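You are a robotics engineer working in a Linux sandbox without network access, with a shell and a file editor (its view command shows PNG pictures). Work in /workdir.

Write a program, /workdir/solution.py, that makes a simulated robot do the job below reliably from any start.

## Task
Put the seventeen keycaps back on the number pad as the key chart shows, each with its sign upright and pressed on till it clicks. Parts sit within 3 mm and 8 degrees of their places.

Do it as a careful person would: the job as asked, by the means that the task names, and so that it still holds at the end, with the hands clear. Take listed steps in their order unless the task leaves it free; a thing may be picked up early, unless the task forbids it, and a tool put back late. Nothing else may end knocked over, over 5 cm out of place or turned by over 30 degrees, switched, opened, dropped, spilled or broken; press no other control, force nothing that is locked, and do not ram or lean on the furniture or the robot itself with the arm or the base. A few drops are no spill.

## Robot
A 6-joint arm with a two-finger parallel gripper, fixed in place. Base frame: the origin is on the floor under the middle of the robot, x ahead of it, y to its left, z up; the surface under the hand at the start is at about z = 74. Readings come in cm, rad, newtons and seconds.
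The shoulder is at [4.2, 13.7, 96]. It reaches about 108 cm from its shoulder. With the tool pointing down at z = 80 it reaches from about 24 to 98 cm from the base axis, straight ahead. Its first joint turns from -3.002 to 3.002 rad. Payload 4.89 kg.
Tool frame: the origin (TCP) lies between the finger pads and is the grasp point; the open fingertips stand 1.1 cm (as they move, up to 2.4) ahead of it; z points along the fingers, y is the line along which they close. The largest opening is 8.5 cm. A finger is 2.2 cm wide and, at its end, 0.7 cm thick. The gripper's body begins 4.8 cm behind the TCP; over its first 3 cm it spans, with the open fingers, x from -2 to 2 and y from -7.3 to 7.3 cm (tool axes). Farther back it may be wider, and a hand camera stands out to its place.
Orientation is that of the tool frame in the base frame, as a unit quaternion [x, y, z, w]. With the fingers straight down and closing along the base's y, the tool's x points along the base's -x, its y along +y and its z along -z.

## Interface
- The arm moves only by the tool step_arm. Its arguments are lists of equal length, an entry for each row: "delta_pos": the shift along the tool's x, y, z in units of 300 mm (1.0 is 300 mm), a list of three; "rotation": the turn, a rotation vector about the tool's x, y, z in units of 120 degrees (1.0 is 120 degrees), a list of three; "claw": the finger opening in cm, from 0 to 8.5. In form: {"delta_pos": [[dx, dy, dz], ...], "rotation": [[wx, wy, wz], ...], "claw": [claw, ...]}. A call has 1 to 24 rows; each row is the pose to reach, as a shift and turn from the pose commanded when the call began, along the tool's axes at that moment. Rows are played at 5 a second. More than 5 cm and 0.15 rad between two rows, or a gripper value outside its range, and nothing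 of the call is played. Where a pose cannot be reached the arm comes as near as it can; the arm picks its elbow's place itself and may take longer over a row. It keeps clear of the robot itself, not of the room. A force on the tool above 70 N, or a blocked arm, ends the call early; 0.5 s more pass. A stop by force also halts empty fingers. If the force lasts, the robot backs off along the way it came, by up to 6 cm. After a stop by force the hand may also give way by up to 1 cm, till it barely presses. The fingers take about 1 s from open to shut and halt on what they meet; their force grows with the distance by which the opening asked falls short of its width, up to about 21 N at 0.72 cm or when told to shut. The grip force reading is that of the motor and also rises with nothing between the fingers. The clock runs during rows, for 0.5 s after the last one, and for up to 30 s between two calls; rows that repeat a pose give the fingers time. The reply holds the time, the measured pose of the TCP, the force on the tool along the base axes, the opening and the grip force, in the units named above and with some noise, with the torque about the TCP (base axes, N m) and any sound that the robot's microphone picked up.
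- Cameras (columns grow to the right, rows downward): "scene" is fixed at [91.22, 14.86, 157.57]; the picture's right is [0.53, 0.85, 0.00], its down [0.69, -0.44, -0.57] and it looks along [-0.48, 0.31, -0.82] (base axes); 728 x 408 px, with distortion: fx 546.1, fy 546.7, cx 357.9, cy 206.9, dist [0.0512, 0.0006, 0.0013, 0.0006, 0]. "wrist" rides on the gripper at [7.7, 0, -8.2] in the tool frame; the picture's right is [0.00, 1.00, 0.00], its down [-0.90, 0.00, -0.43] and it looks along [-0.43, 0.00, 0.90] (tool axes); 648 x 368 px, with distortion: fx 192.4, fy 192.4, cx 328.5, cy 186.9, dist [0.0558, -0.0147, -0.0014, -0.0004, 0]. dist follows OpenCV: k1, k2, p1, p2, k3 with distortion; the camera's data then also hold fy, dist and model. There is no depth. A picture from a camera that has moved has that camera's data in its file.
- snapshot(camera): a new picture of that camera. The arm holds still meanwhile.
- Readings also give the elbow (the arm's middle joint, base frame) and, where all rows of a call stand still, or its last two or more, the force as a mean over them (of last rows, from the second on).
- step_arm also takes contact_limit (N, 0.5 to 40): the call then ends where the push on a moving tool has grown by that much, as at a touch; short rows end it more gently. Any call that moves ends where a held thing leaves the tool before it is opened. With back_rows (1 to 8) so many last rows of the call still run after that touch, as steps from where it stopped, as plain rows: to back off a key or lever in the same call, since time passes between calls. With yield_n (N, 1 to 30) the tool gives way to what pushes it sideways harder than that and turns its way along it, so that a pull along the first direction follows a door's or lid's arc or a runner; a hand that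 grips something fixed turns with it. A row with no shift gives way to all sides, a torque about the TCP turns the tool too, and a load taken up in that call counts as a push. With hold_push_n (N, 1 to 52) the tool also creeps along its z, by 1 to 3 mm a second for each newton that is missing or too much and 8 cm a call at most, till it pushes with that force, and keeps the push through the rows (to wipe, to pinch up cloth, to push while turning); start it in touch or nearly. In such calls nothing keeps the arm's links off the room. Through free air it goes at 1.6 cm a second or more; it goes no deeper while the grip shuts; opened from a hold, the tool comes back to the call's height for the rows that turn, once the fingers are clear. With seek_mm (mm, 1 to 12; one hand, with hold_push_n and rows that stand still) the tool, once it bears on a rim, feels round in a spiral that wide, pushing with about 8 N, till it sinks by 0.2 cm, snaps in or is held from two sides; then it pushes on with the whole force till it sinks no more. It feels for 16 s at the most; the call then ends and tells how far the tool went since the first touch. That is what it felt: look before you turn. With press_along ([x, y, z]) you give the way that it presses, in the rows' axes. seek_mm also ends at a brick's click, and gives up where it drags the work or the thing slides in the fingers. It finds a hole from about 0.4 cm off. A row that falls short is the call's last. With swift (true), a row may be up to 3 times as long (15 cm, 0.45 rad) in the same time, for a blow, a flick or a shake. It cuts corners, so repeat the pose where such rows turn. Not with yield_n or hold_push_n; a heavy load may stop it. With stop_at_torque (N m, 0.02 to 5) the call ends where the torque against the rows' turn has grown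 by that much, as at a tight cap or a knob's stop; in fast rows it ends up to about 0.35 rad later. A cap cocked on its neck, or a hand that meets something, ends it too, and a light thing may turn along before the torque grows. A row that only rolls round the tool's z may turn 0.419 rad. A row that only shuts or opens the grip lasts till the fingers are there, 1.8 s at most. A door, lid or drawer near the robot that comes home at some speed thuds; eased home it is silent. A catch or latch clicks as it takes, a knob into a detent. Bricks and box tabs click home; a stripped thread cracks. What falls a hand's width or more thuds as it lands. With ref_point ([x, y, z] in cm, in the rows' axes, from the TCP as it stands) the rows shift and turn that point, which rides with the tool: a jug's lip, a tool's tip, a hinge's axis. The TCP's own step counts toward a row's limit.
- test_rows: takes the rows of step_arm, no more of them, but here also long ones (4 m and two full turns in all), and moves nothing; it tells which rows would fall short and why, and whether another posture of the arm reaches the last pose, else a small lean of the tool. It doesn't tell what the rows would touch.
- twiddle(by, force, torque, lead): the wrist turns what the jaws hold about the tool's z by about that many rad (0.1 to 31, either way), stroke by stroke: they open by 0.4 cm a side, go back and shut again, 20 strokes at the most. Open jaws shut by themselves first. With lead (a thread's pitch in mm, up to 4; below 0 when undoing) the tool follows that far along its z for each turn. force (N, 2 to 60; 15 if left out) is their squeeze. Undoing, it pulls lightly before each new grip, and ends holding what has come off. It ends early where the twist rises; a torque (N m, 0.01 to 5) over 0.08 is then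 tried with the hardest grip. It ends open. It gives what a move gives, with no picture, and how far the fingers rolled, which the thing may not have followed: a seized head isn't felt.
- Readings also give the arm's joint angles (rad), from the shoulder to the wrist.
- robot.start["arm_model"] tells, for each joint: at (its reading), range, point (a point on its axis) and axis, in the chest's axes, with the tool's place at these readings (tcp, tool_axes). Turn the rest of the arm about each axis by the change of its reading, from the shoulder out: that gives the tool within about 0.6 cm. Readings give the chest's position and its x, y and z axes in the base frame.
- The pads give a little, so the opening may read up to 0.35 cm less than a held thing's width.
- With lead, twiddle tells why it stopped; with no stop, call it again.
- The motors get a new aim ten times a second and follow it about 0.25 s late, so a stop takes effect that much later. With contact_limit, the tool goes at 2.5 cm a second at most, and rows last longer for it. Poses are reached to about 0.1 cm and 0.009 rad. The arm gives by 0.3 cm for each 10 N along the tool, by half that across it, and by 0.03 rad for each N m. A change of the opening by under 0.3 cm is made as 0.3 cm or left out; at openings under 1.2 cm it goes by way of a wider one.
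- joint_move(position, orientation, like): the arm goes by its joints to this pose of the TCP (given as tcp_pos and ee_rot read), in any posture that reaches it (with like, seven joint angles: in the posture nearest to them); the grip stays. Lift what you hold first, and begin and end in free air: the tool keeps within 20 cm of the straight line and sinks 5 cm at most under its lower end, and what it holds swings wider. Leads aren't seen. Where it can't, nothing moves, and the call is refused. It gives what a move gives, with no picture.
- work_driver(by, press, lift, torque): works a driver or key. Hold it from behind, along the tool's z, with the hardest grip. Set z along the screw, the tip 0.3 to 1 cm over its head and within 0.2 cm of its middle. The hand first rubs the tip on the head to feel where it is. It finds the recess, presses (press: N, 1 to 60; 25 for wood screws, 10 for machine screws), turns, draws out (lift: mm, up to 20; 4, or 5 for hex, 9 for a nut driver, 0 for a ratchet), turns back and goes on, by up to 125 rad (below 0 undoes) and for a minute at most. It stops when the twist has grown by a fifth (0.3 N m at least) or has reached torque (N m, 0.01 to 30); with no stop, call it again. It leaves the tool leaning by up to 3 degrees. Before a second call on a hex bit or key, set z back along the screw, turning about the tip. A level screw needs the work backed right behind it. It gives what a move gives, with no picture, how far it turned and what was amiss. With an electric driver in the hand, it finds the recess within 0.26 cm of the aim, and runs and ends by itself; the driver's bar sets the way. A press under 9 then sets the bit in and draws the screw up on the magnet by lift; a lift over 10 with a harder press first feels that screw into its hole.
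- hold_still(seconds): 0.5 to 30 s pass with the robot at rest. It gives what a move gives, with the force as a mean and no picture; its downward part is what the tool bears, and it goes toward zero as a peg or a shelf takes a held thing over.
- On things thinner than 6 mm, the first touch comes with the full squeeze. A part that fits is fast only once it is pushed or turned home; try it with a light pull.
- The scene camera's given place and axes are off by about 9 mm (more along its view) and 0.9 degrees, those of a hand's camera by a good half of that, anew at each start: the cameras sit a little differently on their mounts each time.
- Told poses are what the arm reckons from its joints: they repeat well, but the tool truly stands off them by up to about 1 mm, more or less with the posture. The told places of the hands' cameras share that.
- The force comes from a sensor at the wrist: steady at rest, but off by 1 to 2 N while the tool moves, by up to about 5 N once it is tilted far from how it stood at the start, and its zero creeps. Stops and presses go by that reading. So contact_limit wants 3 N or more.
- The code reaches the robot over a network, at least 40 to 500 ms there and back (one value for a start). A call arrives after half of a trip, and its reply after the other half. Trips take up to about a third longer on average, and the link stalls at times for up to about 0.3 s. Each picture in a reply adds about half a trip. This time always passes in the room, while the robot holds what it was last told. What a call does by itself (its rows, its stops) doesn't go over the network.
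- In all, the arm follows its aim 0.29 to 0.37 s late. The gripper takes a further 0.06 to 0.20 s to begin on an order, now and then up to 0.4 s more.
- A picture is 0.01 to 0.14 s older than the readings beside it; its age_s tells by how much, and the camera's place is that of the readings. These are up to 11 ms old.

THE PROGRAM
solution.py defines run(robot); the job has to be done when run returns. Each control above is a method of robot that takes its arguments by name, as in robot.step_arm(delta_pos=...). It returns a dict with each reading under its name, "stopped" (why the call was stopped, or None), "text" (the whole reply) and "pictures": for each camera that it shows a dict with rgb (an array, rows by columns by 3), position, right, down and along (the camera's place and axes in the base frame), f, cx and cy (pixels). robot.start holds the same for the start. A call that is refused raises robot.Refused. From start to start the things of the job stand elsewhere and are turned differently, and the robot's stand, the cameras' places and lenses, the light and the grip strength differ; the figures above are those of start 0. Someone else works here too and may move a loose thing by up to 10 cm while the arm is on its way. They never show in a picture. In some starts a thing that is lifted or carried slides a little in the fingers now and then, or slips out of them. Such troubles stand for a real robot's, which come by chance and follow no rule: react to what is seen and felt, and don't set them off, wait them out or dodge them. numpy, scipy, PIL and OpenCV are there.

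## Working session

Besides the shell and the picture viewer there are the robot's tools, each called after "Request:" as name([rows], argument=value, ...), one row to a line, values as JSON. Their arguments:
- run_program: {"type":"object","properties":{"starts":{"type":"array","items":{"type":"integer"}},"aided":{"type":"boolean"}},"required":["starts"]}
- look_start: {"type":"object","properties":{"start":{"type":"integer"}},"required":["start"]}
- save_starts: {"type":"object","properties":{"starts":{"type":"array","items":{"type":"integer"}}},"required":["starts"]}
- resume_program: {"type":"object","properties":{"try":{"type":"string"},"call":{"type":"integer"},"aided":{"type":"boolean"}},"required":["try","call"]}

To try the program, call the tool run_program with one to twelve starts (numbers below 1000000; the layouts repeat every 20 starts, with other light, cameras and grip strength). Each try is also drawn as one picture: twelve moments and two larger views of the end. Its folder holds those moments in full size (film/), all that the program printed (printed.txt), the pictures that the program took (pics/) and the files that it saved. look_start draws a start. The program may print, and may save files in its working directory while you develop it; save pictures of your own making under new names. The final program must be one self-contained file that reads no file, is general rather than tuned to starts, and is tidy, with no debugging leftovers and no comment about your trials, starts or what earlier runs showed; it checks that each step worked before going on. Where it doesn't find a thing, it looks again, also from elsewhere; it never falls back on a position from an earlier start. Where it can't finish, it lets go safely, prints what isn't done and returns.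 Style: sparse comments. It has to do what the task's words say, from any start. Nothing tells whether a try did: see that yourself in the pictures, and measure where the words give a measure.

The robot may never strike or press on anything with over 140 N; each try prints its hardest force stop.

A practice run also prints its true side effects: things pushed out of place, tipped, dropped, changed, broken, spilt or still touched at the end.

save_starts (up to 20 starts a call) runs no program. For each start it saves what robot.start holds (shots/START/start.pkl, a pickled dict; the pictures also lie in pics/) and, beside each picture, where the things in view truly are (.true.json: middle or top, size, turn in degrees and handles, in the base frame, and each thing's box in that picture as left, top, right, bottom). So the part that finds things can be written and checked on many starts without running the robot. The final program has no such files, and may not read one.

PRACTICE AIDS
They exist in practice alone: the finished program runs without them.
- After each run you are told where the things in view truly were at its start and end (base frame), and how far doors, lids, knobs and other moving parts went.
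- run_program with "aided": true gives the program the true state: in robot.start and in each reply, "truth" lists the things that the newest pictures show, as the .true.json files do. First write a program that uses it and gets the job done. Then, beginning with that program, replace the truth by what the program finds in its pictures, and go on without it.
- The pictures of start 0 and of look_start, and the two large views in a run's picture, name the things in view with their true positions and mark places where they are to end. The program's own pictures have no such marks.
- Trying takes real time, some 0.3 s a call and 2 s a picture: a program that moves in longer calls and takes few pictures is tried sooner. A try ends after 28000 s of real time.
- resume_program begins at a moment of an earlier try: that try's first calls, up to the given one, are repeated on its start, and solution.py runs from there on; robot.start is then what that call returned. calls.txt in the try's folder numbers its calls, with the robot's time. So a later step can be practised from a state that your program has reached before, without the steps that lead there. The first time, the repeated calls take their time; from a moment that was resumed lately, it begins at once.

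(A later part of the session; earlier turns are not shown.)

```bash
cd /workdir; ls -la . src dev runs; cat src/a_head.py src/b_arm.py src/c_view.py
```

```text
.:
total 52
drwxr-xr-x  9 agent agent  4096 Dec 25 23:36 .
drwxr-xr-x 22 root  root   4096 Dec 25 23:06 ..
drwxr-xr-x  2 agent agent  4096 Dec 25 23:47 dev
drwxr-xr-x  2 agent agent  4096 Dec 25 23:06 pics
drwxr-xr-x 14 agent agent  4096 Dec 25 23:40 runs
drwxr-xr-x 22 agent agent  4096 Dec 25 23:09 shots
-rw-r--r--  1 agent agent 15472 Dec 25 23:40 solution.py
drwxr-xr-x  2 agent agent  4096 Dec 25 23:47 src
drwxr-xr-x  3 agent agent  4096 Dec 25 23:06 start0
drwxr-xr-x  2 agent agent  4096 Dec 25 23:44 v

dev:
total 64
drwxr-xr-x 2 agent agent 4096 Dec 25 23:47 .
drwxr-xr-x 9 agent agent 4096 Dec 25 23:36 ..
-rw-r--r-- 1 agent agent 2239 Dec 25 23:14 ba1.py
-rw-r--r-- 1 agent agent 2894 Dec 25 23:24 base.py
-rw-r--r-- 1 agent agent  726 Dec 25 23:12 cam.py
-rw-r--r-- 1 agent agent 1043 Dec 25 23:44 lib.py
-rw-r--r-- 1 agent agent 1254 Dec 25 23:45 mkatlas.py
-rw-r--r-- 1 agent agent  596 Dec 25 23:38 show.py
-rw-r--r-- 1 agent agent  937 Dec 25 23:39 t1.py
-rw-r--r-- 1 agent agent  269 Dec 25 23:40 t2.py
-rw-r--r-- 1 agent agent 1430 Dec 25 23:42 t3.py
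-rw-r--r-- 1 agent agent 3078 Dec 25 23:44 t4.py
-rw-r--r-- 1 agent agent 1641 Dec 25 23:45 t5.py
-rw-r--r-- 1 agent agent  817 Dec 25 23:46 t6.py
-rw-r--r-- 1 agent agent 1204 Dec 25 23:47 t7.py
-rw-r--r-- 1 agent agent 1810 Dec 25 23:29 top.py

runs:
total 56
drwxr-xr-x 14 agent agent 4096 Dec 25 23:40 .
drwxr-xr-x  9 agent agent 4096 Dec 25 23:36 ..
drwxr-xr-x  4 agent agent 4096 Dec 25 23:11 002_start0
drwxr-xr-x  4 agent agent 4096 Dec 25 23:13 003_start0
drwxr-xr-x  4 agent agent 4096 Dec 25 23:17 004_start0
drwxr-xr-x  4 agent agent 4096 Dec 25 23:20 005_start0
drwxr-xr-x  4 agent agent 4096 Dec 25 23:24 006_start0
drwxr-xr-x  4 agent agent 4096 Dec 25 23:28 007_start0
drwxr-xr-x  4 agent agent 4096 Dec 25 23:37 008_start0
drwxr-xr-x  4 agent agent 4096 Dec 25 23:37 008_start11
drwxr-xr-x  4 agent agent 4096 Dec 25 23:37 008_start2
drwxr-xr-x  4 agent agent 4096 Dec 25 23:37 008_start8
drwxr-xr-x  4 agent agent 4096 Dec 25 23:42 009_start14
drwxr-xr-x  4 agent agent 4096 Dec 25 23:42 009_start7

src:
total 52
drwxr-xr-x 2 agent agent 4096 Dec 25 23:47 .
drwxr-xr-x 9 agent agent 4096 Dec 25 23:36 ..
-rw-r--r-- 1 agent agent 1283 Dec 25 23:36 a_head.py
-rw-r--r-- 1 agent agent 4851 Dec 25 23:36 b_arm.py
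-rw-r--r-- 1 agent agent 4404 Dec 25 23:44 c_view.py
-rw-r--r-- 1 agent agent 4532 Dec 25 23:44 d_pad.py
-rw-r--r-- 1 agent agent 3547 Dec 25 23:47 e_signs.py
-rw-r--r-- 1 agent agent 8785 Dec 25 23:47 f_caps.py
"""Puts the seventeen keycaps back on the number pad. Lengths are in cm, angles in rad."""
import base64
import math

import cv2
import numpy as np
from scipy.optimize import least_squares
from scipy.spatial.transform import Rotation

UP = np.array([0.0, 0.0, 1.0])
TABLE_Z = 74.0


def turn(rotvec):
    return cv2.Rodrigues(np.asarray(rotvec, float))[0]


def rotvec_of(R):
    return Rotation.from_matrix(R).as_rotvec()


def spin(angle):
    return turn(UP * angle)


def heading(angle):
    return np.array([math.cos(angle), math.sin(angle), 0.0])


def wrap(angle):
    return (angle + math.pi) % (2 * math.pi) - math.pi


def at_height(p, z):
    return np.array([p[0], p[1], z])


def flat_distance(a, b):
    return math.hypot(a[0] - b[0], a[1] - b[1])


def tilt_of(axis):
    """The rotation vector that takes the vertical to this axis."""
    c = np.cross(UP, axis)
    return c * math.atan2(np.linalg.norm(c), axis[2]) / max(np.linalg.norm(c), 1e-12)


def hand(yaw, lean=0.0):
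    """Fingers down, the camera facing along yaw; a positive lean points the fingers ahead."""
    return spin(yaw) @ turn([0, -lean, 0]) @ np.diag([-1.0, 1.0, -1.0])


def tilt_and_yaw(R):
    tilt = tilt_of(-R[:, 2])
    x = turn(-tilt) @ R[:, 0]
    return tilt, math.atan2(-x[1], -x[0])


class Arm:
    """Moves the tool to poses in the base frame and knows what the joints allow."""

    def __init__(self, robot):
        self.robot = robot
        self.reading = robot.start
        self.claw = min(8.5, robot.start["grip_width"])
        self.heard = ""
        model = robot.start["arm_model"]
        self.used = [i for i, axis in enumerate(model["axis"]) if any(axis)]
        chest, axes = np.array(robot.start["chest position"]), np.array(robot.start["chest axes"])
        self.q0 = np.array(model["at"])[self.used]
        self.limits = np.array(model["range"])[self.used]
        self.points = np.array(model["point"])[self.used] @ axes + chest
        self.axes = np.array(model["axis"])[self.used] @ axes
        self.p0 = np.array(model["tcp"]) @ axes + chest
        self.R0 = (np.array(model["tool_axes"]) @ axes).T

    @property
    def p(self):
        return np.array(self.reading["tcp_pos"], float)

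    @property
    def R(self):
        return Rotation.from_quat(self.reading["ee_rot"]).as_matrix()

    @property
    def q(self):
        return np.array(self.reading["joint angles"])[self.used]

    @property
    def width(self):
        return self.reading["grip_width"]

    def bearing(self, p):
        return math.atan2(p[1] - self.points[0][1], p[0] - self.points[0][0])

    def forward(self, q):
        R, t, points, axes = np.eye(3), np.zeros(3), [], []
        for point, axis, angle in zip(self.points, self.axes, q - self.q0):
            points.append(R @ point + t)
            axes.append(R @ axis)
            step = turn(axis * angle)
            R, t = R @ step, t + R @ (point - step @ point)
        p = R @ self.p0 + t
        return p, R @ self.R0, np.vstack([np.cross(axes, p - np.array(points)).T, 30 * np.array(axes).T])

    def solve(self, p, R):
        """The joint angles for a pose, or None where it is not comfortably in reach."""
        q = self.q0.copy()
        q[0] += wrap(self.bearing(p) - self.bearing(self.p0))
        q[5] += q[0] - self.q0[0] - tilt_and_yaw(R)[1] + tilt_and_yaw(self.R0)[1]
        for _ in range(25):
            now_p, now_R, J = self.forward(q)
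            error = np.r_[p - now_p, 30 * rotvec_of(R @ now_R.T)]
            if np.linalg.norm(error) < 0.03:
                q[5] = wrap(q[5])
                margin = np.array([0.08, 0.08, 0.3, 0.08, 0.08, 0.08])
                inside = (q > self.limits[:, 0] + margin) & (q < self.limits[:, 1] - margin)
                return q if inside.all() and abs(math.sin(q[4])) > 0.3 else None
            step = J.T @ np.linalg.solve(J @ J.T + 0.5 * np.eye(6), error)
            q += step * min(1.0, 0.4 / np.abs(step).max())
        return None

    def play(self, poses, **options):
        """Plays (position, orientation) rows; True if all of them ran."""
        p, R = self.p, self.R
        self.reading = self.robot.step_arm(
            delta_pos=[(R.T @ (to_p - p) / 30).tolist() for to_p, _ in poses],
            rotation=[(rotvec_of(R.T @ to_R) / math.radians(120)).tolist() for _, to_R in poses],
            claw=[float(self.claw)] * len(poses), **options)
        self.heard += " ".join(line for line in self.reading["text"].splitlines() if line.startswith("heard"))
        return not self.reading["stopped"]

    def move(self, p, R=None, claw=None, pace=4.0, rest=1, **options):
        """A straight move that turns the wrist the way round that its range allows."""
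        R = self.R if R is None else R
        self.claw = self.claw if claw is None else claw
        p0, (tilt0, yaw0), (tilt1, yaw1) = self.p, tilt_and_yaw(self.R), tilt_and_yaw(R)
        swing = wrap(yaw1 - yaw0)
        q = self.solve(p, R) if abs(swing) > 0.05 else None
        if q is not None:
            change = q - self.q
            swing += 2 * math.pi * round((change[0] - change[5] - swing) / (2 * math.pi))
        angle = abs(swing) + np.linalg.norm(tilt1 - tilt0)
        count = max(1, math.ceil(np.linalg.norm(p - p0) / pace), math.ceil(angle / 0.125))
        shares = [(i + 1) / count for i in range(count)] + [1.0] * rest
        poses = [(p0 + s * (p - p0), turn(tilt0 + s * (tilt1 - tilt0)) @ hand(yaw0 + s * swing)) for s in shares]
        calls = math.ceil(len(poses) / (24 if angle < 2.4 else 18))
        size = math.ceil(len(poses) / calls)
        return all(self.play(poses[i:i + size], **options) for i in range(0, len(poses), size))

    def settle(self, p, R, tolerance=0.03):
        """Trims away what a move has left of its error."""
        for _ in range(3):
            if np.linalg.norm(self.p - p) < tolerance and np.linalg.norm(rotvec_of(self.R.T @ R)) < 0.008:
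                break
            if not self.move(p, R):
                return False
        return True

    def grip(self, claw):
        self.claw = claw
        return self.play([(self.p, self.R)] * 4)


class View:
    """A picture with its camera. mount is the camera's offset from the anchor and its extra turn."""

    def __init__(self, picture, anchor=None, mount=None):
        self.rgb = np.asarray(picture["rgb"], np.float32)
        self.grey = self.rgb @ np.float32([0.6, 0.4, 0.0])
        self.K = np.array([[picture["f"], 0, picture["cx"]], [0, picture.get("fy", picture["f"]), picture["cy"]], [0, 0, 1]])
        self.dist = np.array(picture.get("dist", np.zeros(5)), float)
        self.anchor = np.array(picture["position"] if anchor is None else anchor, float)
        u, _, vt = np.linalg.svd(np.array([picture["right"], picture["down"], picture["along"]], float).T)
        self.told_R = u @ vt
        self.clear = np.ones(self.grey.shape, np.uint8)
        self.told_mount = np.r_[self.told_R.T @ (picture["position"] - self.anchor), 0, 0, 0]
        self.remount(self.told_mount if mount is None else mount)

    def remount(self, mount):
        self.p = self.anchor + self.told_R @ mount[:3]
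        self.R = self.told_R @ turn(mount[3:])

    def project(self, points):
        c = (np.asarray(points, float) - self.p) @ self.R
        depth = np.maximum(c[..., 2], 1e-3)
        x, y = c[..., 0] / depth, c[..., 1] / depth
        k1, k2, p1, p2, k3 = self.dist[:5]
        r2 = np.minimum(x * x + y * y, 3.6)
        radial = 1 + r2 * (k1 + r2 * (k2 + r2 * k3))
        x, y = (x * radial + 2 * p1 * x * y + p2 * (r2 + 2 * x * x),
                y * radial + 2 * p2 * x * y + p1 * (r2 + 2 * y * y))
        return np.stack([self.K[0, 0] * x + self.K[0, 2], self.K[1, 1] * y + self.K[1, 2]], -1)

    def rays(self, pixels):
        xy = cv2.undistortPoints(np.asarray(pixels, float).reshape(-1, 1, 2), self.K, self.dist).reshape(-1, 2)
        return np.c_[xy, np.ones(len(xy))] @ self.R.T

    def on_level(self, pixels, z):
        rays = self.rays(pixels)
        return self.p + rays * ((z - self.p[2]) / np.minimum(rays[:, 2], -1e-3))[:, None]

    def sample(self, image, points):
        """The image's values where a grid of points appears."""
        uv = np.clip(self.project(points), -9, 9999).astype(np.float32)
        return cv2.remap(image, uv[..., 0], uv[..., 1], cv2.INTER_LINEAR)

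    def sees(self, points):
        u, v = np.moveaxis(np.rint(np.clip(self.project(points), -9, 9999)).astype(int), -1, 0)
        rows, columns = self.clear.shape
        inside = (u > 1) & (u < columns - 2) & (v > 1) & (v < rows - 2)
        return inside & (self.clear[np.clip(v, 0, rows - 1), np.clip(u, 0, columns - 1)] > 0)

    def hide(self, corners):
        """Marks the outline of a convex body as not to be looked at."""
        pixels = np.rint(np.clip(self.project(corners), -3000, 3000)).astype(np.int32)
        cv2.fillConvexPoly(self.clear, cv2.convexHull(pixels), 0)

    def hide_gripper(self, p, R, width):
        tip = tip_reach(width)
        for side in (-1, 1):
            inner = side * (width / 2 + 0.02)
            pad = box((-1.15, 1.15), (inner, inner + side * 0.85), (tip + 0.05, tip - 3.8))
            link = box((-1.45, 1.45), (inner + side * 0.3, inner + side * 3.0), (tip - 3.4, -6.0))
            knuckle = box((-2.1, 2.1), (side * 0.6, side * 7.6), (-4.6, -6.0))
            self.hide(p + np.vstack([pad, box((-1.0, 1.0), (inner + side * 1.8,), (tip - 2.0,))]) @ R.T)
            self.hide(p + np.vstack([link, knuckle]) @ R.T)
        self.hide(p + box((-2.0, 3.2), (-4, 4), (-4.6, -6.0)) @ R.T)


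def tip_reach(width):
    """How far the fingertips stand ahead of the TCP at an opening."""
    return float(np.interp(width, [0, 1.6, 3, 4.5, 6, 7.5, 8.5], [2.4, 2.4, 2.32, 2.17, 1.9, 1.5, 1.1]))


def box(x, y, z):
    return np.array([[i, j, k] for i in x for j in y for k in z], float)


def level_grid(middle, reach, step, z):
    steps = np.arange(-reach, reach + step / 2, step)
    x, y = np.meshgrid(middle[0] + steps, middle[1] + steps)
    return np.stack([x, y, np.full(x.shape, z)], -1)


def blur(image, sigma):
    return cv2.GaussianBlur(image, (0, 0), sigma)


def peaks(score, radius, least):
    """Rows and columns of the local maxima, the highest first."""
    top = cv2.dilate(score, cv2.getStructuringElement(cv2.MORPH_ELLIPSE, (2 * radius + 1,) * 2))
    rows, columns = np.nonzero((score >= top) & (score > least))
    order = np.argsort(-score[rows, columns])
    return list(zip(rows[order], columns[order]))
```

```bash
cd /workdir; cat src/d_pad.py; cut -c1-150 src/e_signs.py | head -20; wc src/e_signs.py; cat src/f_caps.py
```

```text
PITCH = 1.905
# Column and row of each key's middle on the chart, counted from its far left.
LAYOUT = {
    "Num Lock": (0, 0), "/": (1, 0), "*": (2, 0), "-": (3, 0),
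    "7": (0, 1), "8": (1, 1), "9": (2, 1), "+": (3, 1.5),
    "4": (0, 2), "5": (1, 2), "6": (2, 2),
    "1": (0, 3), "2": (1, 3), "3": (2, 3), "Enter": (3, 3.5),
    "0": (0.5, 4), ".": (2, 4),
}
KEYS = list(LAYOUT)
SPOTS = np.array([[(c - 1.5) * PITCH, (2 - r) * PITCH, 0.0] for c, r in LAYOUT.values()])


def red_spots(view, z):
    """Pixels of the small red things on a dark ground, as the switches' stems are."""
    red = view.rgb[..., 0] - view.rgb[..., 1:].max(-1)
    size = 0.2 * view.K[0, 0] / (view.p[2] - z)
    blob = blur(red, 0.6 * size) - blur(red, 2 * size)
    ground = blur(view.rgb[..., 1], 1.2 * size)
    reach = int(2 * size + 1.5)
    grid = np.mgrid[-reach:reach + 1, -reach:reach + 1][::-1].reshape(2, -1).T
    soft = blur(red, 0.25 * size)
    found = []
    for v, u in peaks(blob / (ground + 12) * view.clear, int(2.5 * size) + 1, 0.09)[:60]:
        patch = soft[max(v - reach, 0):v + reach + 1, max(u - reach, 0):u + reach + 1].ravel()
        if len(patch) == len(grid):
            floor = np.median(patch)
            weight = np.maximum(patch - floor - 0.35 * (patch.max() - floor), 0)
            found.append((u, v) + weight @ grid / max(weight.sum(), 1e-6))
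    return np.array(found).reshape(-1, 2)


def fit_plane_motion(local, seen, weights=None):
    """The shift and turn that lay local points on seen ones."""
    w = np.ones(len(local)) if weights is None else weights
    a, b = local - np.average(local, 0, w), seen - np.average(seen, 0, w)
    yaw = math.atan2(w @ (a[:, 0] * b[:, 1] - a[:, 1] * b[:, 0]), w @ (a[:, 0] * b[:, 0] + a[:, 1] * b[:, 1]))
    return np.average(seen - local @ spin(yaw).T, 0, w), yaw


def match_stems(points, stretch=0.0):
    """Lays the stems' pattern on points; gives the place, the turn and the matched pairs."""
    if len(points) < 8:
        return None
    z, pattern = points[:, 0] + 1j * points[:, 1], SPOTS[:, 0] + 1j * SPOTS[:, 1]
    steps, best = z[None] - z[:, None], (np.inf, None)
    for a, b in ((0, 2), (4, 6), (8, 10), (11, 13), (1, 9), (6, 13), (4, 11), (5, 12)):
        turns = steps / (pattern[b] - pattern[a])
        i, j = np.nonzero(abs(abs(turns) - 1) < 0.07 + stretch)
        if len(i):
            gaps = abs((z[i, None] + (pattern - pattern[a]) * turns[i, j, None])[..., None] - z)
            cost = np.minimum(gaps.min(-1), 0.6).sum(-1)
            best = min(best, (cost.min(), gaps[cost.argmin()]), key=lambda pair: pair[0])
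    keys = [] if best[1] is None else np.nonzero(best[1].min(1) < 0.45)[0]
    if len(keys) < 13:
        return None
    seen = best[1].argmin(1)[keys]
    return (*fit_plane_motion(SPOTS[keys], points[seen]), keys, seen)


def calibrate(sightings, middle, yaw):
    """Solves for the camera's mount and the pad's place from (view, keys, pixels)."""
    told = sightings[0][0].told_mount

    def residuals(x):
        stems = SPOTS @ spin(x[8]).T + [x[6], x[7], middle[2]]
        errors = []
        for view, keys, pixels in sightings:
            view.remount(x[:6])
            errors.append((view.project(stems[keys]) - pixels).ravel())
        return np.concatenate(errors + [(x[:3] - told[:3]) / 2])

    fit = least_squares(residuals, np.r_[told, middle[:2], yaw], loss="soft_l1", f_scale=0.4)
    error = np.median(np.abs(residuals(fit.x)))
    return fit.x[:6], at_height(fit.x[6:8], middle[2]), fit.x[8], error


def pad_guesses(view):
    """Places where a dark thing with red specks lies on a teal board, the likeliest first."""
    step = 0.5
    grid = level_grid((0, 0), 115, step, TABLE_Z + 2)
    seen = view.sees(grid) & (view.p[2] - TABLE_Z > 0.4 * np.linalg.norm(grid - view.p, axis=-1))
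    rgb = view.sample(view.rgb, grid) + 6
    teal = np.clip(np.minimum(rgb[..., 1] / rgb[..., 0] - 1, 3 * (rgb[..., 1] / rgb[..., 2] - 0.75)), 0, 0.3)
    y, x = np.mgrid[-22:23, -22:23] * step
    disc, ring = np.hypot(x, y) < 3.5, (np.hypot(x, y) > 7) & (np.hypot(x, y) < 11)

    def mean(image, kernel):
        return cv2.filter2D(np.float32(image * seen), -1, np.float32(kernel / kernel.sum()))

    shade = np.log(rgb[..., 1])
    darker = mean(shade, ring) / np.maximum(mean(1.0, ring), 0.3) - mean(shade, disc)
    score = np.maximum(mean(teal, ring) - mean(teal, disc), 0) * np.clip(darker, 0, 1.2) * (mean(1.0, disc) > 0.9)
    return [(score[at], grid[at]) for at in peaks(score, 16, 0.03)[:3]]


# The ink of the seventeen signs, in the order of KEYS: a PNG strip at 20 pixels a cm.
SIGN_STRIP = """
iVBORw0KGgoAAAANSUhEUgAAAdwAAAAcCAAAAADuV1EpAAAJwUlEQVRo3u1aq3YkORLV7JoUDFowqKGooejC/IX6hepPmKLDpmjDpA1FG4oaBjUMWnBv
KNN2PkLlTB/3ztndyXPcXbZKUigeN26EMoS/n//Z57ftX42sRd0RYpW9G3Ok14+leEtyEGlsR6SqrXUplHtnCCGvp0asWD9ocfezkdbRY9CsvpjYTNtn
CPuVNqhNim778sPmZamLpaE2Pul1r6DxzOMnvayWpZRwCC3ZURvGYEDJWXwpk1ykvWkkkfV2pwQxYELtHVtwZ7JI7x2eu47hnOoOJTNu6bM7ZrvlfqfW
CNtBlnwtX21c5uwPQFg1R9wl56vbMjn2604ME0Ro9eqNYSsY/+rHCwdq6wY6JR96BgM58cnnBBExb+0zFE+RGrvxuSN4ChveuWMWhXzZZ910ilKIu/BN
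v9i4DSyMnR0dCrjusm65jEEfnUhKUa45wIxpFZ+IIwQRzNRJvxfTUqrx6YrzTZqTKPehS2tRLOKLJn/FmKhcCp1T7FZoYEtehc8xleu+wI1yyXSGMP1G
4zKLIIBEPzSuNCIaY10otMu4oz9jsqM05Fv8NRsGOVkTignKHL1Ud0+GeOKek59Um0mcE8NIlv+d0+v1GqNvXOizh4A5MjuaLH0fhJl4BoAfyI9QD6W3
NSluNC6CoFw0xo8CjxvGLdfYWbYqGvY/3JGTV0dFk3dW8zHIIQpqoW6OaPs95/7U8Nt6Ps/AHNW8r3i+D6ah3Nitz81wUaCSDGfTaagDVqQfj85eVjUy
hXHB8KZIesD6FGOGVpiLRgKkQ2DB6mUZTdoIwWgjWj5hW+CaOkRFC3OXQ2KfF47kdZnt4CiWBpHRTHMlr/FVG0QECZXPRvkd8mMEBm6hHmu6d+bBUcgt
Meo849nTjEQMeqVqMFiC0TSEfLFf331kJDb17NuMa2w9SXUdQQCX2GWKIpEXjocSQ1uZrAeFLbKiG/zmm0Z9xZ2ai+fayLcJNK3vnahGiSG1pqFlph6j
KEaPGcH2TZJJVudBdfHSO54UDXqlbxC4D5w3lOxDFuiUzAUyRAodlcjZELsDbvf4VaZ76Z1dkUHmPm2ESkqaZSIEsPZGkRao3EhLgMkenkTrk/FELK9A
gTTiVgPmm1bvOMBWBBEIQkU+/7ZwVnWSF/SMBEAt6o7IBI2L3dpF4aSINNhXr7uTzqnj4nsUwAAYPPNdOomV/NorDqggHIhb+9Lm3cDBVabuWdkyzqVT
zQ7PmuT4iyIlSbisR2dVh1sxIM24pTP4YABpium8rndKTyirLYCX9qvKp1McwHfNUP1KtYbMJRh4lt8Ro7JmaALW6zL3j0r5Uwfy59ePasEJLJksqQbL
geSNWJE5t27mi6kzR5y650OFTJBIqfbj5goUmk0hGX9WmUXXJGmBo+I2d2LiK47NnLo1qPWVV0jHfiZTUNHiwqBQMnIeUlgCgsjYKWPPBy3dak7MtLdN
k5q2NX9CXJ/CRecBMP6qBpRFF5nVAK1t5IG2T6V8qF+EH2moqXcICNWlMYCSe+mwXD9wujhnFLNGp+kbYEnsJGTjFSjkdY88hEz9eyVhQK9v2WFoLWL0
cci0bNtp7zcphtRR+jRl/KA5EWUODq5mBtAeeOGcpEvtvA6V25YqEMbN+H4BMMkVgQRUwHrIBbLgMrxPmVsUwqzN4rpNB2HvUufucjaVPPqorjI5isGQ
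+5rm1/KIJT4NtNe2iEu9XtQfim8tV5qQiTH7W9kFrNAewRtmVjD7Qxb8eGfPyYjkNHc8DIhaIW2AM/u1rHDWUu5nCtm7/czQWLPgELGSGJF1IovgZqC+
LeP6PiiXGp58TtDrMlkH6zRkpGsHSaRwTCjLYnDoPg28gtYVOVk3TOOrveb7geIISEOaR6C+/VtrWYcXSonxhBRKLgMvlxNrnpKUh82wpl9s23ZbBNUD
  34   54 3547 src/e_signs.py

SIGNS = [np.pad(sign[::-1], 14) / np.float32(255) for sign in np.hsplit(
    cv2.imdecode(np.frombuffer(base64.b64decode(SIGN_STRIP), np.uint8), cv2.IMREAD_GRAYSCALE), len(KEYS))]
CAP_HEIGHT = 1.15
TAPER = 0.15
HALF = np.array([(1.85, 0.9) if key == "0" else (0.9, 1.85) if key in ("+", "Enter") else (0.9, 0.9) for key in KEYS])


class Cap:
    """A keycap: p is the middle of its top, and R's columns point right, up its sign and out of it."""

    def __init__(self, key, p, R, score=0.0):
        self.key, self.p, self.R, self.score = key, p, R, score
        self.doubt = 0.0

    @property
    def tilt(self):
        return math.acos(np.clip(self.R[2, 2], -1, 1))

    @property
    def yaw(self):
        x = turn(-tilt_of(self.R[:, 2])) @ self.R[:, 0]
        return math.atan2(x[1], x[0])

    def corners(self):
        x, y = HALF[self.key]
        return self.p + box((-x, x), (-y, y), (0, -CAP_HEIGHT)) @ self.R.T


def ink_at(sign, u, v):
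    shape = u.shape
    u, v = (np.float32(w * 20 + 27.5).reshape(1, -1) for w in (u, v))
    return cv2.remap(sign, u, v, cv2.INTER_LINEAR).reshape(shape + sign.shape[2:])


class SignBank:
    """Every sign at every turn, for a rough match against a level patch of a picture."""

    TURNS = np.arange(36) * math.pi / 18

    def __init__(self):
        v, u = np.mgrid[-7:8, -7:8] / 10
        self.disc = np.hypot(u, v) < 0.73
        u, v = u[self.disc], v[self.disc]
        self.weight = np.clip((0.85 - np.hypot(u, v)) / 0.3, 0, 1)
        self.trend = np.linalg.qr(np.c_[u * 0 + 1, u, v, (u * u + v * v) ** 2] * self.weight[:, None])[0]
        signs = [blur(sign, 1.3) for sign in SIGNS]
        self.bank = self.normalise(np.array([
            -ink_at(sign, u * math.cos(a) + v * math.sin(a), v * math.cos(a) - u * math.sin(a))
            for sign in signs for a in self.TURNS]), 0.0)

    def normalise(self, patches, noise):
        patches = patches * self.weight
        patches -= patches @ self.trend @ self.trend.T
        return np.float32(patches / np.sqrt((patches ** 2).sum(1, keepdims=True) + noise))

    def guesses(self, view, p, reach=0.9, tilts=(0.0,)):
        """The best rough pose near p for each sign, the best first."""
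        planes = [turn(tilt * heading(a)) for tilt in tilts for a in np.arange(8 if tilt else 1) * math.pi / 4]
        level = level_grid((0, 0), reach + 0.7, 0.1, 0.0)
        best = {}
        for R in planes:
            if R[:, 2] @ (view.p - p) < 0.3 * np.linalg.norm(view.p - p):
                continue
            grid = p + level @ R.T
            patch = np.log(blur(view.sample(view.grey, grid), 0.5) + 30)
            windows = np.lib.stride_tricks.sliding_window_view(patch, (15, 15))[..., self.disc]
            middles = grid[7:-7, 7:-7].reshape(-1, 3)
            scores = self.normalise(windows.reshape(len(middles), -1), 0.03) @ self.bank.T
            scores = (scores * view.sees(middles)[:, None]).reshape(len(middles), len(KEYS), -1)
            for key in range(len(KEYS)):
                at, a = np.unravel_index(scores[:, key].argmax(), scores[:, key].shape)
                score = scores[at, key, a] - 0.05 * (1 - R[2, 2]) ** 0.5
                if key not in best or score > best[key].score:
                    best[key] = Cap(key, middles[at], R @ spin(self.TURNS[a]), score)
        return sorted(best.values(), key=lambda cap: -cap.score)


class Patch:
    """The pixels of one cap's top in one view, and how well a pose explains them."""

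    def __init__(self, view, cap, softness):
        self.eye, self.half = view.p, HALF[cap.key] - TAPER
        x, y = self.half + 0.1
        outline = view.project(cap.p + box((-x, x), (-y, y), (0,)) @ cap.R.T)
        low = np.clip(outline.min(0), 1, view.grey.shape[::-1]).astype(int)
        high = np.clip(outline.max(0) + 1, 1, np.array(view.grey.shape[::-1]) - 1).astype(int)
        pixels = np.mgrid[low[0]:high[0], low[1]:high[1]].reshape(2, -1).T
        self.usable = 0 < len(pixels) < 9000 and cap.R[:, 2] @ (view.p - cap.p) > 0.2 * np.linalg.norm(view.p - cap.p)
        if not self.usable:
            return
        self.rays = view.rays(pixels)
        u, v, _ = self.hits(cap)
        keep = (abs(u) < x) & (abs(v) < y) & (view.clear[pixels[:, 1], pixels[:, 0]] > 0)
        self.rays, self.values = self.rays[keep], view.grey[pixels[keep, 1], pixels[keep, 0]]
        scale = (view.project(cap.p + 0.5 * cap.R.T[:2]) - view.project(cap.p - 0.5 * cap.R.T[:2])).T
        self.usable = ((abs(u) < 0.6) & (abs(v) < 0.6) & keep).sum() > max(30, 1.15 * abs(np.linalg.det(scale)))
        if not self.usable:
            return
        spread = softness ** 2 * np.linalg.inv(scale.T @ scale)
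        self.edge_width = np.sqrt(np.diag(spread) + 0.02 ** 2)
        offsets = np.stack(np.mgrid[-9:10, -9:10][::-1], -1) / 20
        kernel = np.exp(-0.5 * (offsets @ np.linalg.inv(spread + 1e-4 * np.eye(2)) * offsets).sum(-1))
        ink = cv2.filter2D(SIGNS[cap.key], -1, np.float32(kernel / kernel.sum()))
        self.ink = np.dstack([ink, *np.gradient(ink, 0.05)[::-1]])

    def hits(self, cap):
        eye, rays = (self.eye - cap.p) @ cap.R, self.rays @ cap.R
        slope = rays[:, :2] / np.minimum(rays[:, 2:], -1e-3)
        return *(eye[:2] - eye[2] * slope).T, slope

    def linearise(self, cap):
        """The residuals, their change with the pose, and the share that the sign explains."""
        u, v, slope = self.hits(cap)
        ink = ink_at(self.ink, u, v)
        beyond = np.tanh(0.85 * (np.c_[u, v, -u, -v] - np.tile(self.half, 2)) / np.tile(self.edge_width, 2))
        weight = np.prod(0.65 - 0.35 * beyond, 1)[:, None]
        basis = np.c_[u * 0 + 1, u, v, beyond + 1, ink[:, 0]] * weight
        values = self.values * weight[:, 0]
        normal = basis.T @ basis + 1e-3 * np.diag([0, 1, 1, 1, 1, 1, 1, 0.01])
        shades = np.linalg.solve(normal, basis.T @ values)
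        residual = values - basis @ shades
        plain = values - basis[:, :7] @ np.linalg.solve(normal[:7, :7], basis[:, :7].T @ values)
        share = (1 - residual @ residual / (plain @ plain + 1e-6)) * np.clip(-shades[7] / (0.25 * abs(shades[0]) + 1), 0, 1)
        steep = (1 - beyond ** 2) * 0.85 / np.tile(self.edge_width, 2) * shades[3:7]
        du, dv = ((shades[7] * ink[:, 1:] + steep[:, :2] - steep[:, 2:]) * weight).T
        depth = du * slope[:, 0] + dv * slope[:, 1]
        change = np.c_[-du, -dv, depth, depth * v, -depth * u, du * v - dv * u]
        change -= basis @ np.linalg.solve(normal, basis.T @ change)
        noise = math.sqrt(residual @ residual / len(residual) + 0.3) * 2
        return residual / noise, change / noise, share



def fit_cap(start, views, softness, z_slack=0.4, tilt_slack=0.3):
    """Refines a cap's pose on the views; the slacks tell how far its height and tilt may be off."""
    cap = Cap(start.key, start.p.copy(), start.R.copy())
    for extra, rounds in ((0.7, 4), (0.0, 4)):
        patches = [patch for patch in (Patch(view, cap, softness + extra) for view in views) if patch.usable]
        if not patches:
            return Cap(start.key, start.p, start.R)
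        for _ in range(rounds):
            residuals, changes, shares = zip(*(patch.linearise(cap) for patch in patches))
            prior = np.zeros((3, 6))
            prior[0, :3] = cap.R[2] / z_slack
            prior[1, 3] = prior[2, 4] = 1 / tilt_slack
            wanted = np.r_[(start.p[2] - cap.p[2]) / z_slack, tilt_of(start.R[:, 2] @ cap.R)[:2] / tilt_slack]
            J = np.vstack(changes + (prior,))
            normal = J.T @ J + np.diag([4.0, 4, 4, 2, 2, 2])
            step = np.linalg.solve(normal, J.T @ np.concatenate(residuals + (wanted,)))
            step /= max(1.0, np.abs(step).max() / 0.15)
            cap.p, cap.R = cap.p + cap.R @ step[:3], cap.R @ turn(step[3:])
    cap.score = float(np.average([patch.linearise(cap)[2] for patch in patches], weights=[len(patch.rays) for patch in patches]))
    cap.views = len(patches)
    return cap


def lumps(view, z):
    """Places on a level where a picture shows corners at a keycap's scale, with their strength."""
    height = view.p[2] - z
    ahead = view.R[:, 2] * [1, 1, 0]
    grid = level_grid(view.p + 0.8 * height * ahead, min(1.35 * height, 32), 0.125, z)
    seen = view.sees(grid) & (np.linalg.norm(grid - view.p, axis=-1) < 1.75 * height)
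    top = blur(np.log(view.sample(view.grey, grid) + 25), 0.8)
    dx, dy = (g * cv2.erode(np.uint8(seen), np.ones((5, 5))) for g in np.gradient(top))
    xx, xy, yy = blur(dx * dx, 5), blur(dx * dy, 5), blur(dy * dy, 5)
    corner = np.sqrt(np.maximum(xx + yy - np.hypot(xx - yy, 2 * xy), 0) / 2) * cv2.erode(np.uint8(seen), np.ones((9, 9)))
    return [(corner[at], grid[at]) for at in peaks(np.float32(corner), 12, 0.012)]
```

```bash
cd /workdir; cat dev/lib.py dev/t5.py dev/t7.py; cat solution.py | tail -120
```

```text
import pickle, glob, json, time, sys
exec(''.join(open(f).read() for f in sorted(glob.glob('/workdir/src/[a-f]_*.py'))))
np.set_printoptions(precision=3,suppress=True,linewidth=170)
def load(path,verbose=False):
    L=pickle.load(open(path,'rb'))
    E=np.array([np.array(e['pic']['position'])-e['reading']['tcp_pos']-Rotation.from_quat(e['reading']['ee_rot']).apply([7.7,0,-8.2]) for e in L]).mean(0)
    S=[]; T={}
    for e in L:
        e['view']=v=View(e['pic'],e['reading']['tcp_pos'])
        for t in e['truth']: T[t['name']]=t
        if e['tag']=='cal':
            px=red_spots(v,77.1); m=match_stems(v.on_level(px,77.1),0.15)
            S.append((v,m[2],px[m[3]])); last=m
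    mount,mid,yaw,err=calibrate(S,at_height(last[0],77.1),last[1])
    if verbose: print('mount',mount,'pad',mid,yaw,'err',err,'bias',E,T.get('number pad'))
    for e in L:
        e['view'].remount(mount); r=e['reading']; e['view'].hide_gripper(np.array(r['tcp_pos']),Rotation.from_quat(r['ee_rot']).as_matrix(),r['grip_width'])
    return L,T,E,mid,yaw,S
exec(open('/workdir/dev/lib.py').read())
NAMES=dict(zip('lock slash star minus seven eight nine plus four five six one two three enter zero dot'.split(),range(17)))
sys.path.insert(0,'dev'); import mkatlas
D={s:load(f'runs/008_start{s}/log.pkl') for s in (0,2,11,8)}
def run(soft,verbose=False):
    out={}
    for s,(L,T,E,mid,yaw,S) in D.items():
        rows=[]
        for n,t in T.items():
            V=[e['view'] for e in L if e['tag']=='look '+n]
            if len(V)<2 or t['tilt']: continue
            c=np.array(t['centre']); c[2]=t['foot_top_z'][0]+1.15
            c0=Cap(NAMES[n.split()[0]],c,spin(math.radians(t['yaw'])))
            f=fit_cap(fit_cap(c0,V,soft[s]+.5),V,soft[s])
            rows.append([*(f.p-c),np.degrees(wrap(f.yaw-c0.yaw)),np.degrees(f.tilt),f.score,c0.yaw,c0.key])
        out[s]=R=np.array(rows)
    return out
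if __name__=='__main__':
  for sc in (0.31,0.325,0.34,0.355):
    SIGNS[:]=[np.pad(g[::-1],14)/np.float32(255) for g in np.hsplit(mkatlas.make(sc,write=False),17)]
    o=run({0:.6,2:1.1,11:.6,8:1.0}); print('scale',sc,[R[:,5].mean().round(3) for R in o.values()])
  for so in (0.4,0.6,0.8,1.0,1.2,1.5):
    SIGNS[:]=[np.pad(g[::-1],14)/np.float32(255) for g in np.hsplit(mkatlas.make(.335,write=False),17)]
    o=run({s:so for s in D}); print('soft',so,[R[:,5].mean().round(3) for R in o.values()])
  for tp in (0.08,0.12,0.16,0.2):
    TAPER=tp; o=run({0:.6,2:1.1,11:.6,8:1.0}); print('taper',tp,[R[:,5].mean().round(3) for R in o.values()])
  TAPER=.12
  for EDGE_USE in (0,1):
    o=run({0:.6,2:1.1,11:.6,8:1.0})
    for s,R in o.items(): print(s,len(R),R[:,:6].mean(0),R[:,:6].std(0))
exec(open('/workdir/dev/t5.py').read().split("if __name__")[0])
so={0:.55,2:.9,11:.55,8:.8}; bank=SignBank()
for s,(L,T,E,mid,yaw,S) in D.items():
    found={}; fp=[]; t0=time.time(); n=0
    for e in L:
        if e['tag']!='survey': continue
        v=e['view']
        for st,p in lumps(v,75.5):
            l=(p-mid)@spin(yaw)
            if l[1]>16 or (abs(l[0])<5.5 and abs(l[1]-.6)<7.5): continue
            n+=1
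            G=bank.guesses(v,p,0.9,(0,0.4))
            F=sorted([fit_cap(g,[v],so[s],0.05,0.15) for g in G[:3]],key=lambda c:-c.score)
            t=min((t for t in T.values() if 'keycap' in t['name']),key=lambda t:flat_distance(t['centre'],p))
            if flat_distance(t['centre'],p)<2.2: found.setdefault(t['name'][:-7],[]).append('%.3f/%.2f/%.2f%s'%(st,G[0].score,F[0].score,'' if F[0].key==NAMES[t['name'][:-7]] else 'X'))
            else: fp.append((round(F[0].score,2),round(float(G[0].score),2),round(float(st),3),KEYS[F[0].key],l[:2].round().tolist()))
    print('start',s,n,'cands %.1fs'%(time.time()-t0))
    print('; '.join(k+' '+' '.join(x) for k,x in found.items())); print('missing',[k for k in NAMES if k not in found]); print('fp',len(fp),sorted(fp)[::-1][:7])


PITCH = 1.905
# Column and row of each key's middle on the chart, counted from its far left.
LAYOUT = {
    "Num Lock": (0, 0), "/": (1, 0), "*": (2, 0), "-": (3, 0),
    "7": (0, 1), "8": (1, 1), "9": (2, 1), "+": (3, 1.5),
    "4": (0, 2), "5": (1, 2), "6": (2, 2),
    "1": (0, 3), "2": (1, 3), "3": (2, 3), "Enter": (3, 3.5),
    "0": (0.5, 4), ".": (2, 4),
}
KEYS = list(LAYOUT)
SPOTS = np.array([[(c - 1.5) * PITCH, (2 - r) * PITCH, 0.0] for c, r in LAYOUT.values()])


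def red_spots(view, z):
    """Pixels of the small red things on a dark ground, as the switches' stems are."""
    red = view.rgb[..., 0] - view.rgb[..., 1:].max(-1)
    size = 0.2 * view.K[0, 0] / (view.p[2] - z)
    blob = blur(red, 0.6 * size) - blur(red, 2 * size)
    ground = blur(view.rgb[..., 1], 1.2 * size)
    reach = int(2 * size + 1.5)
    grid = np.mgrid[-reach:reach + 1, -reach:reach + 1][::-1].reshape(2, -1).T
    soft = blur(red, 0.25 * size)
    found = []
    for v, u in peaks(blob / (ground + 12) * view.clear, int(2.5 * size) + 1, 0.09)[:60]:
        patch = soft[max(v - reach, 0):v + reach + 1, max(u - reach, 0):u + reach + 1].ravel()
        if len(patch) == len(grid):
            floor = np.median(patch)
            weight = np.maximum(patch - floor - 0.35 * (patch.max() - floor), 0)
            found.append((u, v) + weight @ grid / max(weight.sum(), 1e-6))
    return np.array(found).reshape(-1, 2)


def fit_plane_motion(local, seen, weights=None):
    """The shift and turn that lay local points on seen ones."""
    w = np.ones(len(local)) if weights is None else weights
    a, b = local - np.average(local, 0, w), seen - np.average(seen, 0, w)
    yaw = math.atan2(w @ (a[:, 0] * b[:, 1] - a[:, 1] * b[:, 0]), w @ (a[:, 0] * b[:, 0] + a[:, 1] * b[:, 1]))
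    return np.average(seen - local @ spin(yaw).T, 0, w), yaw


def match_stems(points, spots=SPOTS, slack=0.35):
    """Lays the stems' pattern on points; gives the place, the turn and the matched pairs."""
    if len(points) < 2 or len(spots) < 2:
        return None
    z, pattern = points[:, 0] + 1j * points[:, 1], spots[:, 0] + 1j * spots[:, 1]
    steps, own_steps = z[None] - z[:, None], pattern[None] - pattern[:, None]
    best = None
    pairs = np.argwhere(np.triu((abs(own_steps) > 1) & (abs(own_steps) < (4.0 if len(spots) > 8 else 12))))
    for a, b in pairs[np.argsort(-abs(own_steps[tuple(pairs.T)]))][:24]:
        i, j = np.nonzero(abs(abs(steps) - abs(own_steps[a, b])) < slack)
        if len(i):
            turns = steps[i, j] / own_steps[a, b]
            laid = (z[i] + z[j])[:, None] / 2 + (pattern - (pattern[a] + pattern[b]) / 2) * (turns / abs(turns))[:, None]
            gaps = abs(laid[..., None] - z)
            cost = np.minimum(gaps.min(-1), 2 * slack).sum(-1)
            if best is None or cost.min() < best[0]:
                best = cost.min(), gaps[cost.argmin()]
    if best is None:
        return None
    keys = np.nonzero(best[1].min(1) < 1.6 * slack)[0]
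    seen = best[1].argmin(1)[keys]
    return (*fit_plane_motion(spots[keys], points[seen]), keys, seen)


def calibrate(sightings, middle, yaw):
    """Solves for the camera's mount and the pad's place from (view, keys, pixels)."""
    def residuals(x):
        stems = SPOTS @ spin(x[8]).T + [x[6], x[7], middle[2]]
        errors = []
        for view, keys, pixels in sightings:
            view.remount(x[:6])
            errors.append((view.project(stems[keys]) - pixels).ravel())
        return np.concatenate(errors + [x[:3] / 2])

    fit = least_squares(residuals, np.r_[np.zeros(6), middle[:2], yaw], loss="soft_l1", f_scale=0.4)
    error = np.median(np.abs(residuals(fit.x)))
    return fit.x[:6], at_height(fit.x[6:8], middle[2]), fit.x[8], error


def pad_guesses(view):
    """Places where a dark thing with red specks lies on a teal board, the likeliest first."""
    step = 0.5
    grid = level_grid((0, 0), 115, step, TABLE_Z + 2)
    seen = view.sees(grid) & (view.p[2] - TABLE_Z > 0.4 * np.linalg.norm(grid - view.p, axis=-1))
    rgb = view.sample(view.rgb, grid) + 6
    teal = np.clip(np.minimum(rgb[..., 1] / rgb[..., 0] - 1, 3 * (rgb[..., 1] / rgb[..., 2] - 0.75)), 0, 0.3)
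    y, x = np.mgrid[-22:23, -22:23] * step
    disc, ring = np.hypot(x, y) < 3.5, (np.hypot(x, y) > 7) & (np.hypot(x, y) < 11)

    def mean(image, kernel):
        return cv2.filter2D(np.float32(image * seen), -1, np.float32(kernel / kernel.sum()))

    shade = np.log(rgb[..., 1])
    darker = mean(shade, ring) / np.maximum(mean(1.0, ring), 0.3) - mean(shade, disc)
    score = np.maximum(mean(teal, ring) - mean(teal, disc), 0) * np.clip(darker, 0, 1.2) * (mean(1.0, disc) > 0.9)
    return [(score[at], grid[at]) for at in peaks(score, 16, 0.03)[:3]]

import pickle
def run(robot):
    a=Arm(robot); log=[]
    def go(p,R,tag,**k):
        if a.solve(p,R) is None: print('no reach',tag); return False
        ok=a.move(p,R,**k)
        if not ok: print(tag,a.reading['stopped'])
        r=robot.snapshot(camera='wrist'); log.append(dict(tag=tag,pic=r['pictures']['wrist'],reading={k:v for k,v in a.reading.items() if k not in('text','truth')},truth=r['truth']))
        return View(r['pictures']['wrist'])
    C=pad_guesses(View(robot.start['pictures']['scene']))[0][1]
    far=math.pi/2
    v=go(at_height(C+2*heading(far),88),hand(far),'high')
    m=match_stems(v.on_level(red_spots(v,77.1),77.1)); C=m[0]; print(m[:2],len(m[2]))
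    ey=heading(far); ex=heading(far-math.pi/2)
    for dy,off,side,z in ((0,3,-7,83),(0,3,7,83),(0,-2,0,82),(1.4,3,0,82),(2.8,2,0,82),(-1.4,3,0,82)):
        go(at_height(C+off*heading(far+dy)+side*ex,z),hand(far+dy),'cal')
    a.move(at_height(C,90),hand(far,0.5))
    for h in (9,14,19,24,28):
        for x in (-16,-12,-8,-4)[::1 if h%2 else -1]:
            go(at_height(C+x*ex+(17.6+0.35*h-6)*ey,74+h),hand(far,0.6 if h<15 else 0.75),'chart',contact_limit=5) 
    pickle.dump(log,open('log.pkl','wb'))
```

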